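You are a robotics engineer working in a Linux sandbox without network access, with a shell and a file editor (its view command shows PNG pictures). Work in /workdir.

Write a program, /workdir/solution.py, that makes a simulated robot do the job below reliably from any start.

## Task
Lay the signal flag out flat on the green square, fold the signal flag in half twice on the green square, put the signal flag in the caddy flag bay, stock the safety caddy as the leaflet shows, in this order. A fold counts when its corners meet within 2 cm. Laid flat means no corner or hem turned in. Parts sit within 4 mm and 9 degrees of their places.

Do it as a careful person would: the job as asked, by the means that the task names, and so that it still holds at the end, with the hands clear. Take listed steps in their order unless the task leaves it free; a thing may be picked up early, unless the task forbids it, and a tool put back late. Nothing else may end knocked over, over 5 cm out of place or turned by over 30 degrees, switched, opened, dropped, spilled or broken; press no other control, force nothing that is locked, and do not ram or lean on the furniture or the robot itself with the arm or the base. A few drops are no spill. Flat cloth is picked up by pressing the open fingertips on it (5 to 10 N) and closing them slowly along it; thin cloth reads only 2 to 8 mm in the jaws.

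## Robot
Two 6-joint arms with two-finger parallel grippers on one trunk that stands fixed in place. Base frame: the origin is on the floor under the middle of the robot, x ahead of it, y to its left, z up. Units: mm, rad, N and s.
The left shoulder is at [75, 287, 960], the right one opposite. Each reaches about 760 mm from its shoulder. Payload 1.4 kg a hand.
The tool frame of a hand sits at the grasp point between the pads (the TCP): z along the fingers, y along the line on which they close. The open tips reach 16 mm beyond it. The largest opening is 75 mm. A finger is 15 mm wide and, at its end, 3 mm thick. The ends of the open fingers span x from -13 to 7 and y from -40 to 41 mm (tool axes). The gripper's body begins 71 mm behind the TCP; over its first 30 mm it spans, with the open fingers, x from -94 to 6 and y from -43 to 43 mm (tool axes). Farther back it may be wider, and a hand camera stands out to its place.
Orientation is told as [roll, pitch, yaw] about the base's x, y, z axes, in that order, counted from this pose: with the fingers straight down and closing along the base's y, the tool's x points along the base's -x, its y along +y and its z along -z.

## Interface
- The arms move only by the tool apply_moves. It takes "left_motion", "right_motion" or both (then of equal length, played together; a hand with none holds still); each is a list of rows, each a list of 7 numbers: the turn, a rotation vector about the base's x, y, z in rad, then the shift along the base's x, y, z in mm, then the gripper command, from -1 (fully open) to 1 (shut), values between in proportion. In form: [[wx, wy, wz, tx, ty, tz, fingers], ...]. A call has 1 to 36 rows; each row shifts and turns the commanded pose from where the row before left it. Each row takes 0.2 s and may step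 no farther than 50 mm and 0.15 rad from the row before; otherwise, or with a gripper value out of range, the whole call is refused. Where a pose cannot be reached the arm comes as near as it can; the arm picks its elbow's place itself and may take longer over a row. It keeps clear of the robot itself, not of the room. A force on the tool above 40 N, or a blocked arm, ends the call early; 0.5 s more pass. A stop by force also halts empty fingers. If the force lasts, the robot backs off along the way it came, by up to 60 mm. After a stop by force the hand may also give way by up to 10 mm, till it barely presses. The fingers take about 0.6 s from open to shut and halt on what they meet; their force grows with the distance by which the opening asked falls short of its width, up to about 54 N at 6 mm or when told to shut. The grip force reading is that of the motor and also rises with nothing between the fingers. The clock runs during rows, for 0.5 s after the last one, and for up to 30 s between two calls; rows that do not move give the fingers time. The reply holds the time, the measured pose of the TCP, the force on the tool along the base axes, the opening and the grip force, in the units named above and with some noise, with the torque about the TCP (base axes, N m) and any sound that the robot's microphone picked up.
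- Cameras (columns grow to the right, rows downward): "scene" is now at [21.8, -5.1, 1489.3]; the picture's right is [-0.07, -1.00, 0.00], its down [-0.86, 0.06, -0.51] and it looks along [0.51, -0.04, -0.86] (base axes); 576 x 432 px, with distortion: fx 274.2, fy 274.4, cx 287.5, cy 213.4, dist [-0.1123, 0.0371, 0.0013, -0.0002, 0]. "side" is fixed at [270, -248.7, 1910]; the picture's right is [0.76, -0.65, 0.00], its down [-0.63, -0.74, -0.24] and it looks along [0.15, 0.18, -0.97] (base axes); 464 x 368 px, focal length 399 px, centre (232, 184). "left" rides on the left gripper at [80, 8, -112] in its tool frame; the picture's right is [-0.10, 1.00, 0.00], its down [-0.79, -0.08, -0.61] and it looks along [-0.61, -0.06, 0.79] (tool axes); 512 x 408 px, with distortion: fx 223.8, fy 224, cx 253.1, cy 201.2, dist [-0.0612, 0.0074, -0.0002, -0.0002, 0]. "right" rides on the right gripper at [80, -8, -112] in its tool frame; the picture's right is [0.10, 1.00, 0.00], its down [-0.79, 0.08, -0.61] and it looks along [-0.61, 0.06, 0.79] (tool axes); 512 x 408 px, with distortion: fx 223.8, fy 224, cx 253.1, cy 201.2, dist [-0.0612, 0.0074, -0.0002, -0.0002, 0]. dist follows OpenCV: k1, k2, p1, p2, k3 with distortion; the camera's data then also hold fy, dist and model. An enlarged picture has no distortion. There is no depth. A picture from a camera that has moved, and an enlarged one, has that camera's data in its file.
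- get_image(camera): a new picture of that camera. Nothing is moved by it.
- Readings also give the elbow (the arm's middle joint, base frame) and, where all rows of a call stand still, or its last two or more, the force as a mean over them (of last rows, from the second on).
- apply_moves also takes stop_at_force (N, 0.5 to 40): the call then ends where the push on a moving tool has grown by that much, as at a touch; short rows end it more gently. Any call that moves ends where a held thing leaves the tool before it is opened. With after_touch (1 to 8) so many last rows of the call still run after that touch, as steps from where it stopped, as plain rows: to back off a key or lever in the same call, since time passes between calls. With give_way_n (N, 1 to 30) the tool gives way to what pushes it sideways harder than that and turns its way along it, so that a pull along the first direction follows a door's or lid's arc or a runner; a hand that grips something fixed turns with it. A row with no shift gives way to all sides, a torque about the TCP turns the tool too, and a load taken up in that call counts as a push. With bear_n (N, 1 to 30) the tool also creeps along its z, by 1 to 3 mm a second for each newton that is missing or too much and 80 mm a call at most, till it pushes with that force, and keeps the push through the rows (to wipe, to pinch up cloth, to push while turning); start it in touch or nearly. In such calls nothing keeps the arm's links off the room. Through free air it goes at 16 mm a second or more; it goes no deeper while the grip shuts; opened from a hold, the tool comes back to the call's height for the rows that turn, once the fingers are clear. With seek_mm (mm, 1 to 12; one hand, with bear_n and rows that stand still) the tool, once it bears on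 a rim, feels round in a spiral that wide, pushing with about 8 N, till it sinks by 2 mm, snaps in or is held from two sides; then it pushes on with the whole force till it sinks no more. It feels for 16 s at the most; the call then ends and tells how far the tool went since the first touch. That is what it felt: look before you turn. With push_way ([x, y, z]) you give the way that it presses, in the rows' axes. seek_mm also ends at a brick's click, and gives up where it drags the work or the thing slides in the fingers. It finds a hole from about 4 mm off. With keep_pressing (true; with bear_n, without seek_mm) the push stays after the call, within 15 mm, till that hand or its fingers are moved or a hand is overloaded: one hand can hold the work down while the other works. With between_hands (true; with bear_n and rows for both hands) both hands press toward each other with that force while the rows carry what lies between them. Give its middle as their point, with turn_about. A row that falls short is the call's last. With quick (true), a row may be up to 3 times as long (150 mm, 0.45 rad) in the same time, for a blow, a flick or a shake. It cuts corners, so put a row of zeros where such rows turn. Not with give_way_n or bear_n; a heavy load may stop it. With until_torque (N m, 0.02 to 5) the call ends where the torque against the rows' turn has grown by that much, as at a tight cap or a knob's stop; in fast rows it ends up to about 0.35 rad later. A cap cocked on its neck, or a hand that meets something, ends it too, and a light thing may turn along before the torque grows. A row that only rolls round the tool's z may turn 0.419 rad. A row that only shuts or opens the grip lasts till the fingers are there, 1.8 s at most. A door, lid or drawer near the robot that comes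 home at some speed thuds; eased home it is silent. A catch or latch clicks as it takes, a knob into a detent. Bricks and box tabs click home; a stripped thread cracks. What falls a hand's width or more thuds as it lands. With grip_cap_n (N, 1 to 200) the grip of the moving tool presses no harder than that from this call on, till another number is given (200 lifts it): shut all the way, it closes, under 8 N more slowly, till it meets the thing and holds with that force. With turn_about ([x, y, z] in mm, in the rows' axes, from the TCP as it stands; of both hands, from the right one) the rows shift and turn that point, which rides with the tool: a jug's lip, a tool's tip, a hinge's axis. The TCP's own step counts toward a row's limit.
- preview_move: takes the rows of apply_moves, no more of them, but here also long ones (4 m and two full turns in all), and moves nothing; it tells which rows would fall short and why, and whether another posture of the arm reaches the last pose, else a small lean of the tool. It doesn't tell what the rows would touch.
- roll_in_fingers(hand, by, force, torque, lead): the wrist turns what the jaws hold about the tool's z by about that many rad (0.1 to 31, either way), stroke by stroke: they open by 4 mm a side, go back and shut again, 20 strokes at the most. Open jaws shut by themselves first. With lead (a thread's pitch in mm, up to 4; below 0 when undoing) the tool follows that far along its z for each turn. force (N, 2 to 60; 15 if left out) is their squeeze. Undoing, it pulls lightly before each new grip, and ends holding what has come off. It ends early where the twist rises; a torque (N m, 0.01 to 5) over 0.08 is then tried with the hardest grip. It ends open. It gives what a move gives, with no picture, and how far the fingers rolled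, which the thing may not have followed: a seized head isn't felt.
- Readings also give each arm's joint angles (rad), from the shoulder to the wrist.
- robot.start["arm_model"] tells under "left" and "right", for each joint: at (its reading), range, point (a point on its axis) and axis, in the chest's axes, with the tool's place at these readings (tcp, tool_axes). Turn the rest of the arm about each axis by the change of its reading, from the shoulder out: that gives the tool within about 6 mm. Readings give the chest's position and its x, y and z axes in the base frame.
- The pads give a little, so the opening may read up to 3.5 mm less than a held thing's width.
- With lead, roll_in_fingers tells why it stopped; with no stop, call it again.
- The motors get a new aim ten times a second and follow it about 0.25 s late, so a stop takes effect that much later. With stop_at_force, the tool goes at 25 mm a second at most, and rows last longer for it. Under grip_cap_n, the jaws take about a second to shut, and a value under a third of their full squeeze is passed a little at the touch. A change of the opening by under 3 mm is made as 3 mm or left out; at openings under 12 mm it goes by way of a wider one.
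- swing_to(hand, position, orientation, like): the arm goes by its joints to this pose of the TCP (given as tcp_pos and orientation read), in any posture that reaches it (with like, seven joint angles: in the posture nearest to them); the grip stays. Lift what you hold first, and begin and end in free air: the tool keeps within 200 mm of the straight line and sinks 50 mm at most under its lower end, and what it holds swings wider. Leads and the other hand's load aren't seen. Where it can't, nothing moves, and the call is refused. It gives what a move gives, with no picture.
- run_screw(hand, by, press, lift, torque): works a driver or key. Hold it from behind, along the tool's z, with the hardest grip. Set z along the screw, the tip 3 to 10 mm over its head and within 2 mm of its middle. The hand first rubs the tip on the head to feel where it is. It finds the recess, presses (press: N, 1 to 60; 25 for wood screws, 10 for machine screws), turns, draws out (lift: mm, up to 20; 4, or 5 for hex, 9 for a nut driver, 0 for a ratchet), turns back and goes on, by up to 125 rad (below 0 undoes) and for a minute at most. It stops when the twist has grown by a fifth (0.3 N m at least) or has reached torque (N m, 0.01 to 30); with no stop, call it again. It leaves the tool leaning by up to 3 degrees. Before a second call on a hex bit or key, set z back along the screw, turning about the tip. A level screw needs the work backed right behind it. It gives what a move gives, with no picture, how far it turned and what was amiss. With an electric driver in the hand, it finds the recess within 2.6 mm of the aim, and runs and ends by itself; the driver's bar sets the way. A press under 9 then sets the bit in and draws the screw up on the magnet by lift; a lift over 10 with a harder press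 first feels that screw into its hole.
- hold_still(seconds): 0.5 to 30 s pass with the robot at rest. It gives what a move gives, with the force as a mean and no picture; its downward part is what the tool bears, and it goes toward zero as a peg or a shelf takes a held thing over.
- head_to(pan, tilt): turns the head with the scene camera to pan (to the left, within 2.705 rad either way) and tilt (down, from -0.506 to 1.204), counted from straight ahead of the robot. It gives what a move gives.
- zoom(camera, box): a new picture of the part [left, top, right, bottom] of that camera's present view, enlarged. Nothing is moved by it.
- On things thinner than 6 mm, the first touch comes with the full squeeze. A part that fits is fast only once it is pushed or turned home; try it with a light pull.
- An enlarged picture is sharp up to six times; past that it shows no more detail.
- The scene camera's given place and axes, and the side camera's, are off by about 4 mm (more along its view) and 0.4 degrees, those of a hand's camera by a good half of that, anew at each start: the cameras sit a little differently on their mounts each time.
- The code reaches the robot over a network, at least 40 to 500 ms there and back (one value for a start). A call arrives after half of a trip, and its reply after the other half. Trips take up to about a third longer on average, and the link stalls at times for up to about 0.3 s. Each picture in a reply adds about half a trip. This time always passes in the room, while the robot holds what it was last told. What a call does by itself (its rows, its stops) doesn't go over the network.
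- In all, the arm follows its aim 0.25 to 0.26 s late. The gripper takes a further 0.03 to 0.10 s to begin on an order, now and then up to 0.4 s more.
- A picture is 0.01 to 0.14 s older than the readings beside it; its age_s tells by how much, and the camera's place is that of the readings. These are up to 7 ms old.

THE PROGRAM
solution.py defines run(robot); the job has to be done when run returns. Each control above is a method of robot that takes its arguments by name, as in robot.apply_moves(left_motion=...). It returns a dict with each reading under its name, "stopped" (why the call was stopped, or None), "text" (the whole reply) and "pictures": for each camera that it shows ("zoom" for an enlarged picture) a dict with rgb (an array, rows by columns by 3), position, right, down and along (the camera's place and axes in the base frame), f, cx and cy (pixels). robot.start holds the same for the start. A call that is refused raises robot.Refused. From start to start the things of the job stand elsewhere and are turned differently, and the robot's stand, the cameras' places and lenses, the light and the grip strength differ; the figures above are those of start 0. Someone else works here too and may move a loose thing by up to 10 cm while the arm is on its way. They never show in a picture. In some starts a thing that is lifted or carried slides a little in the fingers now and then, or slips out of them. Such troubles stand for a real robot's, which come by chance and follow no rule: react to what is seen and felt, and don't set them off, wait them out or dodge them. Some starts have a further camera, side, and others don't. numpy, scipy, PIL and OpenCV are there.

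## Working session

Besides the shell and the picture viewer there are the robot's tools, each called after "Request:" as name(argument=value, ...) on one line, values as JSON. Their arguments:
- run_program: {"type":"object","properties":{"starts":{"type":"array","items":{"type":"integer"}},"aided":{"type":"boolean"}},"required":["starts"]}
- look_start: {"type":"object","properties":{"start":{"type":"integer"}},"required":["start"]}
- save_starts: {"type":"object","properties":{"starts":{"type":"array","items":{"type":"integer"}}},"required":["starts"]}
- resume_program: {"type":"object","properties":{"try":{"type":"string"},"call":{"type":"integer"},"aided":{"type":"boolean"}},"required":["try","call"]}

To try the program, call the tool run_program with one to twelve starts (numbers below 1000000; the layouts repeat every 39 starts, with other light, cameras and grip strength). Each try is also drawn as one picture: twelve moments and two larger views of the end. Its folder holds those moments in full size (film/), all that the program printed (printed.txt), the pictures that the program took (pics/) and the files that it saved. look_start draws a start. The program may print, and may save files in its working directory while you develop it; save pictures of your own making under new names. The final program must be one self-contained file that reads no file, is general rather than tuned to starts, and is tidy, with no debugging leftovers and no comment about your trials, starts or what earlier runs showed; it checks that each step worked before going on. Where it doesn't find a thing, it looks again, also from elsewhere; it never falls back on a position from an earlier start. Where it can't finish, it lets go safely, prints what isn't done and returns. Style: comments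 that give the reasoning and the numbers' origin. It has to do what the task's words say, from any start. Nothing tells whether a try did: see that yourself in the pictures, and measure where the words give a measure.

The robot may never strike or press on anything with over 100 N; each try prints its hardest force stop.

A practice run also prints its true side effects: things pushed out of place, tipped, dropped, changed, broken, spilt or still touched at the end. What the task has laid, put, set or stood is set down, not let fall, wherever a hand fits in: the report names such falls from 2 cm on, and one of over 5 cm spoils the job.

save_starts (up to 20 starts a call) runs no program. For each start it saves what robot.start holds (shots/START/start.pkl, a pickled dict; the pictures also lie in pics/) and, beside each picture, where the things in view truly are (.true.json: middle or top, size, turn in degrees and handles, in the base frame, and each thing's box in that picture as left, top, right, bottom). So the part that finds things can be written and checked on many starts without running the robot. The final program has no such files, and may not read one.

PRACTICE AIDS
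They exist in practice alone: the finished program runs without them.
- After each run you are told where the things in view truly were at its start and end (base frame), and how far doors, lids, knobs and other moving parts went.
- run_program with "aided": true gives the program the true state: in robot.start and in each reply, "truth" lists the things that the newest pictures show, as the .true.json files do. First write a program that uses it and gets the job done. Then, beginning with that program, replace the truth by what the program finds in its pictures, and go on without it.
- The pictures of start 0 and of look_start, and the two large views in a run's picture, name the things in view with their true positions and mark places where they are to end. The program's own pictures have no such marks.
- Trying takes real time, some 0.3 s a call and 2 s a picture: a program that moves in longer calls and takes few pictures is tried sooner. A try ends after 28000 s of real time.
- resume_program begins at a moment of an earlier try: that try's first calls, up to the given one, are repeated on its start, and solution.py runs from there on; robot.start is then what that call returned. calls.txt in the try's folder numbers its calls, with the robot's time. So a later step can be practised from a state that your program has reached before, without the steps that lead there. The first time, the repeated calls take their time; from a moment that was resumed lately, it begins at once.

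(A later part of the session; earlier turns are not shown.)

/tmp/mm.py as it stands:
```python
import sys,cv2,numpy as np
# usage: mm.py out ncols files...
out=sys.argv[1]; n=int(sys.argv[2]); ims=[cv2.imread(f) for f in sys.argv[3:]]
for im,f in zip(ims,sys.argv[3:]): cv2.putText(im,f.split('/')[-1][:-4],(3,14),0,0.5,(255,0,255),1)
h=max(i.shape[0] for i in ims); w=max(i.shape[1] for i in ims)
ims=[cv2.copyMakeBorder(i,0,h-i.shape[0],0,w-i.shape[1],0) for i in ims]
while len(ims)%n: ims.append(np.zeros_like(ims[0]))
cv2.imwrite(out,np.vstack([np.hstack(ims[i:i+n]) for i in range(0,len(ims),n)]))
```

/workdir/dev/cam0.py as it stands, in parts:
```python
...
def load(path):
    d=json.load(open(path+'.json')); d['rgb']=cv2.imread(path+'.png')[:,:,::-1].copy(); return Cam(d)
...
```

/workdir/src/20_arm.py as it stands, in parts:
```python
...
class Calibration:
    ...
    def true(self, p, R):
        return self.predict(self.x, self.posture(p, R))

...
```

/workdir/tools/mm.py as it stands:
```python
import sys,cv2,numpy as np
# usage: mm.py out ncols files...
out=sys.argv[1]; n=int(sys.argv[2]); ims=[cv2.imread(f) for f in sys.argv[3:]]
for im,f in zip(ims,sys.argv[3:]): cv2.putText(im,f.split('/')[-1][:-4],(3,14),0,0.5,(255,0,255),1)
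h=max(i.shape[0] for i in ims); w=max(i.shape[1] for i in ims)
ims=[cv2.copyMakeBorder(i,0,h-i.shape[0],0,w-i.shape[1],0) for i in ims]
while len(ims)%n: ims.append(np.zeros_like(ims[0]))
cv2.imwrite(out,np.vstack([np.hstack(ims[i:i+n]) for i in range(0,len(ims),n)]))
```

```bash
cd /workdir; cat src/30_bench.py; cat dev/devhead.py dev/cloth.py dev/e6.py; cat tools/b.sh tools/last.sh
```

```text
# ---------------------------------------------------------------------------
# The bench as the cameras show it
# ---------------------------------------------------------------------------
# What the gripper hides from its own camera at any opening, as (right, down) over depth.
GRIPPER_IN_VIEW = np.array([[-0.36, -0.2], [0.36, -0.2], [0.95, 0.35], [0.95, 1.2], [-0.95, 1.2], [-0.95, 0.35]])


class Bench:
    """Knows where the green square and the caddy are, and takes calibrated pictures."""

    def __init__(self, robot):
        self.robot = robot
        self.left, self.right = Arm(robot, "left"), Arm(robot, "right")
        self.head_error = np.zeros(6)
        self.square = self.caddy = self.head = None

    def park(self, arm):
        """Lift a hand and take it to the side, out of the head camera's view of the bench."""
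        side = 1 if arm.side == "left" else -1
        p, R = arm.aimed
        spot = np.array([150.0, side * 600.0, TABLE + 240])
        lifted = np.array([p[0], p[1], max(p[2], TABLE + 200)])
        # An arc round the arm's base keeps it clear of its own shoulder.
        base = ARM_BASE[arm.side][:2]
        start, end = arm.azimuth(p), arm.azimuth(spot)
        way = [(lifted, R)]
        for share in (0.4, 0.7, 1.0):
            azimuth = start + share * (end - start)
            out = (1 - share) * length(p[:2] - base) + share * length(spot[:2] - base)
            xy = at_height(base + out * toward(azimuth), 240)
            way.append((xy, tool_axes(azimuth, 0.25 + max(0, out - 400) / 450)))
        arm.follow(way, step=48)

    def overview(self):
        self.head = View(self.robot.get_image(camera="scene")["pictures"]["scene"])
        return self.head.nudged(self.head_error)

    def enlarge(self, camera, wide, points):
        """An enlarged picture of the part of a camera's wide view that holds the points."""
        uv = wide.project(np.reshape(points, (-1, 3)))
        half = np.minimum(np.maximum(np.ptp(uv, axis=0) / 2 + 4, 24), wide.size / 2)
        middle = np.clip((uv.min(0) + uv.max(0)) / 2, half, wide.size - half)
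        box = [int(v) for v in (*(middle - half), *(middle + half))]
        return View(self.robot.zoom(camera=camera, box=box)["pictures"]["zoom"])

    def close_up(self, points):
        """An enlarged picture of these points from the head, its pose corrected."""
        return self.enlarge("scene", self.head.nudged(self.head_error), points).nudged(self.head_error)

    @staticmethod
    def spot_square(view):
        plan = Plan(view, (100, -800), (900, 800), 0, 5.0)
        green, wood = plan.mask(GREEN), plan.mask(WOOD)
        pose, score = plan.best_match(
            [(green, lambda own: 2.0 * within(own, SQUARE) - within(own, SQUARE, 40)),
             (wood, lambda own: -1.0 * within(own, SQUARE))], np.radians(np.arange(-88, 92, 2)), 330)
        # The flag hides up to three quarters of it.
        return pose if score > 0.12 * np.prod(SQUARE) else None

    @staticmethod
    def spot_caddy(view):
        plan = Plan(view, (100, -800), (900, 800), FOAM, 5.0)
        foam_size, foam_middle = (122, 224), (95, 0)

        def rim(own):
            return within(own, CADDY, 2) & ~within(own, foam_size, 0, foam_middle)

        pose, score = plan.best_match(
            [(plan.mask(ORANGE), lambda own: 1.0 * rim(own)),
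             (plan.mask(DARK), lambda own: 1.0 * within(own, foam_size, 0, foam_middle)),
             (plan.mask(WOOD, GREEN), lambda own: -1.0 * within(own, CADDY))],
            np.radians(np.arange(-180, 180, 3)), 210)
        return pose if score > 0.3 * np.prod(CADDY) else None

    def survey(self):
        """Find square and caddy. Their known sizes on the level bench also show how the head
        camera sits on its mount (off by about 4 mm and 0.4 degrees)."""
        for pan, tilt in ((-0.12, 1.0), (0.25, 0.95), (-0.45, 0.95), (0.0, 0.75)):
            self.robot.head_to(pan=pan, tilt=tilt)
            self.left.rest()
            wide = self.overview()
            square, caddy = self.spot_square(wide), self.spot_caddy(wide)
            if square is None or caddy is None:
                continue
            of_square = self.close_up(at_height(placed(square, box_corners(SQUARE, 25)), 0))
            of_caddy = self.close_up(at_height(placed(caddy, box_corners(CADDY, 30)), 20))

            def scene(x):
                return [(of_square.nudged(x), square_outline(x[6:9])),
                        (of_caddy.nudged(x), caddy_outline(x[9:], wide.p))]

            fit = Fit(scene, np.r_[np.zeros(6), square, caddy],
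                      np.r_[[0.007] * 3, [4.0] * 3, [30, 30, 0.1] * 2], reaches=(20, 14, 9, 5, 3, 2))
            if fit.agreeing > 300:
                self.head_error, self.square, self.caddy = fit.x[:6], fit.x[6:9], fit.x[9:]
                return
        raise Failed("the green square and the caddy were not found")

    def hand_view(self, arm, points=None):
        """A picture from a hand, enlarged if points are given, posed by the calibration.
        Also gives the hand's reading at that moment."""
        if points is None:
            view = View(self.robot.get_image(camera=arm.side)["pictures"][arm.side])
        else:
            wide = arm.lens.at(*arm.camera_pose(*arm.pose))
            view = self.enlarge(arm.side, wide, points)
        read = arm.hand_pose(view)
        return view.at(*arm.camera_pose(*arm.calibration.true(*read))), read

    def rough_turn(self, view):
        """Before any calibration a hand is off by up to 7 degrees. Try turns of its camera
        until the colours on and round square and caddy fall into place."""
        grid = np.stack(np.meshgrid(np.arange(-240, 241, 12.0), np.arange(-240, 241, 12.0)), -1).reshape(-1, 2)
        patches = [(self.caddy, within(grid, BAY, -4, BAY_MIDDLE), FOAM, ORANGE),
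                   (self.caddy, within(grid, (110, 215), 0, (95, 0)), FOAM, DARK),
                   (self.caddy, within(grid, (20, 234), 0, (180, 0)), RIM, WOOD),
                   (self.square, within(grid, SQUARE, -4) & ~within(grid, SQUARE, -30), 0, GREEN),
                   (self.square, within(grid, SQUARE, 30) & ~within(grid, SQUARE, 4), 0, WOOD)]
        points = np.vstack([at_height(placed(pose, grid[part]), height) for pose, part, height, _ in patches])
        wanted = np.concatenate([np.full(part.sum(), colour) for _, part, _, colour in patches])

        def score(twist):
            seen = sample(view.classes, view.nudged(np.r_[twist, 0, 0, 0]).project(points), smooth=False)
            return (seen == wanted).sum() - 3 * ((seen != wanted) & np.isin(seen, (WOOD, ORANGE, GREEN))).sum()

        best = np.zeros(3)
        for spacing in np.radians([2.0, 0.7]):
            ticks = spacing * np.arange(-4, 5)
            best = max(best + np.stack(np.meshgrid(ticks, ticks, ticks), -1).reshape(-1, 3), key=score)
        return view.nudged(np.r_[best, 0, 0, 0])

    def sight(self, arm, rough=False):
        """Measure a hand's true pose against square and caddy and teach its calibration."""
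        view, read = self.hand_view(arm)
        view.hide(GRIPPER_IN_VIEW * view.f + view.centre)
        if rough:
            view = self.rough_turn(view)
        outline = square_outline(self.square) + caddy_outline(self.caddy, view.p)
        tcp = arm.hand_pose(view)[0]

        def posed(x):
            return view.at(tcp + turn(x[:3]) @ (view.p - tcp) + x[3:], turn(x[:3]) @ view.R)

        spread = np.r_[[0.04] * 3, [15.0] * 3] * (1 if rough else 0.4)
        fit = Fit(lambda x: [(posed(x), outline)], np.zeros(6), spread,
                  reaches=(14, 10, 7, 5, 3, 2) if rough else (8, 5, 3, 2))
        good = fit.agreeing > max(120 if rough else 50, 0.75 * fit.found.sum())
        LOG("sight", arm.side, tcp, fit.agreeing, fit.found.sum(), np.degrees(fit.x[:3]), fit.x[3:], fit.doubt[3:])
        if good:
            arm.calibration.learn(read, arm.hand_pose(posed(fit.x)), fit.information)
        return good

    def least_tilt(self, arm, p, spin=0.0, slack=0.12):
        """The most upright tool axes with which an arm reaches a point."""
        for tilt in np.radians(np.arange(0, 61, 5)):
            R = tool_axes(arm.azimuth(p), tilt, spin)
            if arm.slack(p, R) > slack:
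                break
        return R

    def calibrate(self, arm, stations):
        """Sight the bench from stations (xy, height, spin) until the arm knows its errors."""
        for xy, height, spin in stations:
            p = at_height(xy, height)
            arm.go(p, self.least_tilt(arm, p, spin), step=48, rest=4)
            self.sight(arm, rough=len(arm.calibration.sightings) < 3)
        if len(arm.calibration.sightings) < 3:
            raise Failed(f"the {arm.side} hand's camera could not make out the bench")


import pickle, time, os
np.set_printoptions(precision=2,suppress=True,linewidth=190)
T0=time.time()
_log=open('log.txt','w')
class Counted:
    def __init__(s,robot,n=0): s.r=robot; s.n=n; s.start=robot.start; s.Refused=robot.Refused; s.last=None; s.truth={}; s.trace=open('trace.txt','w'); global ROBOT; ROBOT=s
    def __getattr__(s,k):
        f=getattr(s.r,k)
        def call(**a):
            s.n+=1; r=f(**a); s.last=r
            for t in r.get('truth',[]) or []: s.truth[t['name']]=t
            if 'clock' in r:
                for h in ('left','right'):
                    if h+'_motion' in a or a.get('hand')==h: print(s.n,r['clock'],h,len(a.get(h+'_motion',[])),{x:y for x,y in a.items() if 'motion' not in x},r[h+'_tcp_pos'],r[h+'_orientation'],r[h+'_wrist_force'],r[h+'_ft_torque'],r[h+'_finger_gap'],r[h+'_grip_force'],r['stopped'],[l for l in r['text'].split('\n') if 'sound' in l or 'hear' in l or 'short' in l],file=s.trace,flush=True)
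            return r
        return call
ROBOT=None
def LOG(*a): print('%4.0f #%d'%(time.time()-T0,ROBOT.n if ROBOT else 0),*[round(float(x),2) if isinstance(x,(float,np.floating)) else x for x in a],file=_log,flush=True)
def _flat(o):
    if isinstance(o,(list,tuple)): return type(o)(_flat(x) for x in o)
    if isinstance(o,dict): return {k:_flat(v) for k,v in o.items()}
    if isinstance(o,Counted): return {'__robot__':1}
    if type(o).__name__ in globals() and hasattr(o,'__dict__'): return {'__cls__':type(o).__name__,'d':_flat(vars(o))}
    return o
def _unflat(o):
    if isinstance(o,(list,tuple)): return type(o)(_unflat(x) for x in o)
    if isinstance(o,dict):
        if '__robot__' in o: return ROBOT
        if '__cls__' in o:
            x=object.__new__(globals()[o['__cls__']]); vars(x).update(_unflat(o['d'])); return x
        return {k:_unflat(v) for k,v in o.items()}
    return o
def mark(b,tag=''):
    pickle.dump(_flat(b),open('state_%d.pkl'%ROBOT.n,'wb')); LOG('MARK',tag)
def restore(robot,run,n):
    Counted(robot,n); return _unflat(pickle.load(open('/workdir/runs/%s/state_%d.pkl'%(run,n),'rb')))
def snap(b,pts,tag):
    v=b.close_up(pts); cv2.imwrite('s%03d_%s.png'%(ROBOT.n,tag),v.rgb[:,:,::-1]); t=ROBOT.truth.get('signal flag')
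    if t: LOG('snap',tag,t['own_corners'],t['top_z'],t['lies_open'])
    return v
def snap_sq(b,tag): return snap(b,np.vstack([at_height(placed(b.square,box_corners(SQUARE,40)),h) for h in (0,120)]),tag)
def snap_at(b,p,tag,r=70): return snap(b,np.array(p)+r*np.array([[1,1,0],[-1,-1,0],[1,-1,0],[-1,1,0]]),tag)
def snap_hand(b,arm,tag):
    v=b.enlarge(arm.side,arm.lens.at(*arm.camera_pose(*arm.pose)),arm.pose[0]+np.array([[-45,-75,-10],[-45,75,-10],[30,0,20]])@(arm.pose[1]@FINGERS_DOWN).T); cv2.imwrite('s%03d_%s.png'%(ROBOT.n,tag),v.rgb[:,:,::-1])
def snap_side(b,p,tag,r=120):
    v=b.enlarge('side',View(ROBOT.r.get_image(camera='side')['pictures']['side']),np.array(p)+r*np.array([[1,1,0],[-1,-1,0],[1,-1,0],[-1,1,0]])); ROBOT.n+=1; cv2.imwrite('s%03d_%s.png'%(ROBOT.n,tag),v.rgb[:,:,::-1])
def world(b,p):
    "true base-frame point -> the program's frame"
    t=ROBOT.truth['green square']['top']
    return placed(b.square,np.array(p,float)[...,:2]-t[:2])
def start_up(robot):
    b=Bench(Counted(robot)); L,R=b.left,b.right
    b.park(L); b.park(R); b.survey()
    G=lambda x,y:placed(b.square,(x,y))
    b.calibrate(L,[(G(-60,-100),230,0),(G(30,-220),200,0),(G(-150,-200),150,.6),(G(-150,130),160,-.7),(G(60,-150),130,-.3),(G(-40,-330),150,0),(G(-100,0),220,0)])
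    b.park(L); C=lambda x,y:placed(b.caddy,(x,y))
    b.calibrate(R,[(C(-60,-60),260,0),(C(40,-100),220,.6),(C(-100,0),160,-.6),(C(60,30),170,0),(C(-60,200),170,0),(C(-140,120),150,.5),(C(20,0),130,0)])
    b.park(R)
    return b
def level_axes(arm,xy,closing,slack=.12,prefer=0):
    best=None
    for tilt in sorted(np.radians(np.arange(-45,46,5)),key=lambda t:abs(t-prefer)):
        for yaw in sorted((wrap(closing-math.pi/2),wrap(closing+math.pi/2)),key=lambda y:abs(wrap(y-arm.azimuth(xy)))):
            R=tool_axes(yaw,tilt)
            if arm.slack(tcp_for(at_height(xy,0),R),R)>slack and arm.slack(tcp_for(at_height(xy,60),R),R)>.03: return R
def tcp_for(tip,R): return tip-R@TIP_IN_TOOL
def tip_of(arm):
    p,R=arm.pose; return p+R@TIP_IN_TOOL
def over(arm,xy,R,opening,h=130):
    p,R0=arm.aimed; goal=tcp_for(at_height(xy,h),R); base=ARM_BASE[arm.side][:2]
    a0,a1=arm.azimuth(p),arm.azimuth(goal); way=[]
    for k in (.35,.7):
        out=(1-k)*length(p[:2]-base)+k*length(goal[:2]-base)
        way.append((np.r_[base+out*toward(a0+k*(a1-a0)),max(p[2],goal[2])],between((p,R0),(goal,R),k)[1]))
    arm.follow(way+[(goal,R)],step=48,opening=opening)
def pinch(b,arm,xy,R,opening=60,force=6,h=0,rows=8,pics=True,slide=(0,0),up=25):
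    over(arm,xy,R,opening)
    p=tcp_for(at_height(xy,h+12),R); arm.go(p,R,step=25,rest=3); arm.settle(p,R,tolerance=2)
    arm.shift([0,0,-14-h],step=5)
    arm.play([arm.aim]*4,bear_n=force,push_way=[0,0,-1]); LOG('down',tip_of(arm),arm.force,arm.torque)
    if pics: snap_tips(b,arm,'down')
    ks=list(np.linspace(0,1,rows+1)[1:])+[1,1]; p0,R0=arm.aim
    arm.play([(p0+k*np.r_[slide,0],R0) for k in ks],[opening*(1-k) for k in ks],bear_n=force,push_way=[0,0,-1]); LOG('shut',tip_of(arm),arm.force,arm.gap)
    if pics: snap_tips(b,arm,'shut')
    s=arm.shift([0,0,up],step=6,rest=2); arm.resume_from_reading(); LOG('up',tip_of(arm),arm.force,arm.gap,s)
    if pics: snap_tips(b,arm,'up')
    return arm.gap>.5
def both(b,lp,rp,RL,RR,step=25,**k):
    s=follow({b.left:[(tcp_for(p,RL),RL) for p in lp],b.right:[(tcp_for(p,RR),RR) for p in rp]},step=step,**k)
    LOG('both',b.left.tip,b.right.tip,b.left.gap,b.right.gap,b.left.force,b.right.force,s)
def corners(b): return world(b,ROBOT.truth['signal flag']['own_corners'])
def snap_tips(b,arm,tag):
    v=b.enlarge(arm.side,arm.lens.at(*arm.camera_pose(*arm.pose)),arm.pose[0]+np.array([[-25,-48,-15],[-25,48,-15],[25,0,25]])@(arm.pose[1]@FINGERS_DOWN).T); cv2.imwrite('s%03d_%s.png'%(ROBOT.n,tag),v.rgb[:,:,::-1])
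def press(b,arm,xy,R,opening=0,force=6,h=0,**k):
    over(arm,xy,R,opening)
    p=tcp_for(at_height(xy,h+12),R); arm.go(p,R,step=25,rest=3); arm.settle(p,R,tolerance=2.5)
    arm.shift([0,0,-14-h],step=5)
    arm.play([arm.aim]*4,bear_n=force,push_way=[0,0,-1],**k); LOG('down',tip_of(arm),arm.force,arm.torque)
def wipe(b,arm,by,force=3,step=8):
    s=arm.shift(np.r_[by,0],step=step,bear_n=force,push_way=[0,0,-1]); LOG('wiped',tip_of(arm),arm.force,s)
def up(arm,h=60):
    arm.shift([0,0,h],step=15); arm.resume_from_reading()
def unpinch(b,arm,opening=60,force=5,rows=8,slide=(0,0),pics=True):
    arm.play([arm.aim]*5,bear_n=force,push_way=[0,0,-1]); LOG('down',tip_of(arm),arm.force,arm.torque)
    ks=list(np.linspace(0,1,rows+1)[1:])+[1]; p0,R0=arm.aim
    arm.play([(p0+k*np.r_[slide,0],R0) for k in ks],[opening*k for k in ks],bear_n=force,push_way=[0,0,-1]); LOG('opened',tip_of(arm),arm.force,arm.gap)
    if pics: snap_tips(b,arm,'opened')
    up(arm)
def snap_big(b,tag): return snap(b,np.vstack([at_height(placed(b.square,box_corners(SQUARE,20)),h) for h in (0,250)]),tag)
def glide(b,arm,way,force=3,step=20):
    "way: list of (xy,R); the command keeps its offset from the reading at the start"
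    p0,R0=arm.aimed; t0=arm.tip; z=(p0+R0@TIP_IN_TOOL)[2]
    s=follow({arm:[(tcp_for(np.r_[xy,z],R),R) for xy,R in way]},step=step,bear_n=force,push_way=[0,0,-1]); LOG('glide',arm.tip,arm.force,s)
def run(robot):
    b=restore(robot,'009_start0',38); L,R=b.left,b.right; snap_sq(b,'start')
    A,B,C,D=corners(b); u=unit(D-A); v=np.array([u[1],-u[0]])
    pa=A+16*u+42*v; pb=B+13*u
    RL=level_axes(L,pa,heading(v)); RR=level_axes(R,pb,heading(v))
    if not pinch(b,R,pb,RR,opening=44): return
    if not pinch(b,L,pa,RL,opening=60): return
    snap_sq(b,'held'); mark(b)
    G=lambda x,y,h:at_height(placed(b.square,(x,y)),h)
    w=145
    both(b,[G(-100,w-15,120)],[G(-100,-w+10,120)],RL,RR); snap_sq(b,'a')
    both(b,[G(0,w,250),G(140,w,335)],[G(0,-w,250),G(140,-w,335)],RL,RR,rest=5); snap(b,[G(-200,250,0),G(200,-250,400),G(200,250,400),G(-200,-250,0)],'hang'); mark(b)
    both(b,[G(130,w,270),G(0,w,150)],[G(130,-w,270),G(0,-w,150)],RL,RR,step=20); snap_sq(b,'half')
    both(b,[G(-100,w,40),G(-140,w,8)],[G(-100,-w,40),G(-140,-w,8)],RL,RR,step=15,rest=2); snap_sq(b,'laid'); mark(b)
    play({a:([a.aim]*5,[15,30,45,60,60]) for a in (L,R)}); snap_sq(b,'open')
    b.park(L); b.park(R); snap_sq(b,'end'); mark(b)
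#!/bin/bash
# build a development solution: modules + the given experiment
cd /workdir; cat src/[0-8]*.py dev/devhead.py "$@" > solution.py; python3 -m py_compile solution.py
#!/bin/bash
cd /workdir; d=$(ls -d runs/* | tail -1); echo $d; grep -v ' sight ' $d/log.txt | cut -c1-220; python3 tools/mm.py v/m.png ${1:-4} $d/s[0-9]*.png; python3 -c "
import cv2
im=cv2.imread('v/m.png'); k=min(1,1700/im.shape[1]); cv2.imwrite('v/m.png',cv2.resize(im,None,fx=k,fy=k,interpolation=cv2.INTER_AREA))"
```

View /workdir/start0/pics/000_scene.png

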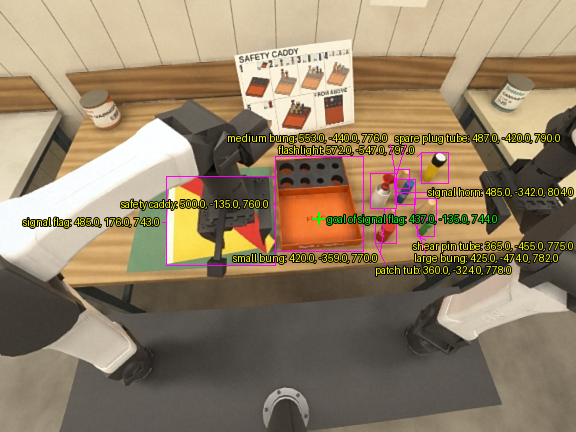

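```bash
cd /workdir; ls runs runs/012_start0; cat runs/012_start0/log.txt; python3 -c "
import json,glob
f=sorted(glob.glob('shots/0/pics/*scene*true.json'))[0]
for t in json.load(open(f)) if isinstance(json.load(open(f)),list) else json.load(open(f)).get('things',[]):
    if 'flag' in t['name']: print(t)
"; python3 tools/mm.py v/m.png 3 runs/012_start0/s*start.png runs/012_start0/s*held.png runs/012_start0/s*hang.png runs/012_start0/s*half.png runs/012_start0/s*laid.png runs/012_start0/s*end.png
```

```text
runs:
003_start0
004_start0
005_start0
006_start0
006_start16
007_start0
007_start16
008_start0
009_start0
010_start0
011_start0
012_start0
013_start0
014_start0
015_start0
016_start0
017_start0
018_start0
019_start0
020_start0
021_start0

runs/012_start0:
calls.txt
film
film.png
log.txt
pics
printed.txt
s039_start.png
s045_down.png
s047_shut.png
s049_up.png
s055_down.png
s057_shut.png
s059_up.png
s060_held.png
s062_a.png
s064_hang.png
s066_half.png
s068_laid.png
s070_open.png
s073_end.png
solution.py
state_60.pkl
state_64.pkl
state_68.pkl
state_73.pkl
trace.txt
   1 #39 snap start [[326.0, 320.0, 740.0], [334.0, 25.0, 740.0], [550.0, 239.0, 741.0], [629.0, 351.0, 740.0]] 769.0 0.74
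  14 #44 down [341.83  27.11 737.86] [ 0.2  -0.96  5.87] [ 0.09 -0.04  0.01]
  27 #46 shut [341.21  31.29 738.29] [0.3  0.43 7.46] 1.3
  33 #48 up [341.53  29.   755.61] [ 0.54  0.05 -1.19] 1.3 None
  52 #54 down [340.5  280.84 736.2 ] [-0.16  1.37  9.  ] [-0.26 -0.13  0.05]
  81 #56 shut [338.9  279.84 736.51] [0.02 0.19 7.25] 1.8
  92 #58 up [339.78 280.33 756.52] [ 0.3  -0.32 -1.35] 1.8 None
  94 #60 snap held [[326.0, 279.0, 757.0], [342.0, 24.0, 764.0], [510.0, 251.0, 741.0], [614.0, 356.0, 740.0]] 776.0 0.64
  95 #60 MARK 
 103 #61 both [380.9  343.31 860.63] [382.54  83.51 864.27] 1.8 1.3 [-1.6  0.7 -0.9] [-2.7 -3.8 -0.6] None
 105 #62 snap a [[366.0, 340.0, 861.0], [381.0, 74.0, 872.0], [509.0, 289.0, 773.0], [612.0, 368.0, 740.0]] 879.0 0.45
 122 #63 both [ 616.5   361.51 1074.17] [ 615.35   74.55 1077.99] 1.8 1.3 [ 1.76 -0.6   0.4 ] [-3.63 -0.83 -1.33] None
 123 #64 snap hang [[605.0, 355.0, 1054.0], [611.0, 67.0, 1075.0], [668.0, 52.0, 848.0], [642.0, 411.0, 861.0]] 1098.0 0.13
 123 #64 MARK 
 137 #65 both [482.59 358.55 895.48] [484.06  75.35 895.42] 1.8 1.3 [-1.4 -0.9  1.2] [-3.2 -2.8 -0.9] None
 139 #66 snap half [[440.0, 350.0, 873.0], [479.0, 65.0, 899.0], [633.0, 43.0, 740.0], [622.0, 405.0, 740.0]] 903.0 0.47
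 152 #67 both [335.07 357.82 749.94] [339.05  71.73 748.09] 1.8 1.3 [ 1.8  -0.77 -1.29] [ 2.6   3.36 -0.9 ] None
 153 #68 snap laid [[322.0, 355.0, 751.0], [339.0, 66.0, 754.0], [600.0, 37.0, 740.0], [579.0, 412.0, 740.0]] 772.0 0.77
 153 #68 MARK 
 158 #70 snap open [[322.0, 364.0, 740.0], [332.0, 74.0, 746.0], [599.0, 37.0, 740.0], [580.0, 413.0, 740.0]] 774.0 0.78
 164 #73 snap end [[322.0, 364.0, 740.0], [332.0, 74.0, 746.0], [599.0, 37.0, 740.0], [580.0, 413.0, 740.0]] 774.0 0.78
 164 #73 MARK 
{'name': 'signal flag', 'centre': [485.0, 176.0, 743.0], 'corners': [[355.0, 7.0, 756.0], [647.0, 133.0, 755.0], [629.0, 351.0, 740.0], [326.0, 320.0, 740.0]], 'top_z': 769.0, 'own_corners': [[326.0, 320.0, 740.0], [334.0, 25.0, 740.0], [550.0, 239.0, 741.0], [629.0, 351.0, 740.0]], 'lies_open': 0.74, 'box': [166, 176, 275, 265]}
{'name': 'caddy flag bay', 'top': [437.0, -135.0, 744.0], 'size': [224.0, 184.0], 'yaw': -90.0}
```

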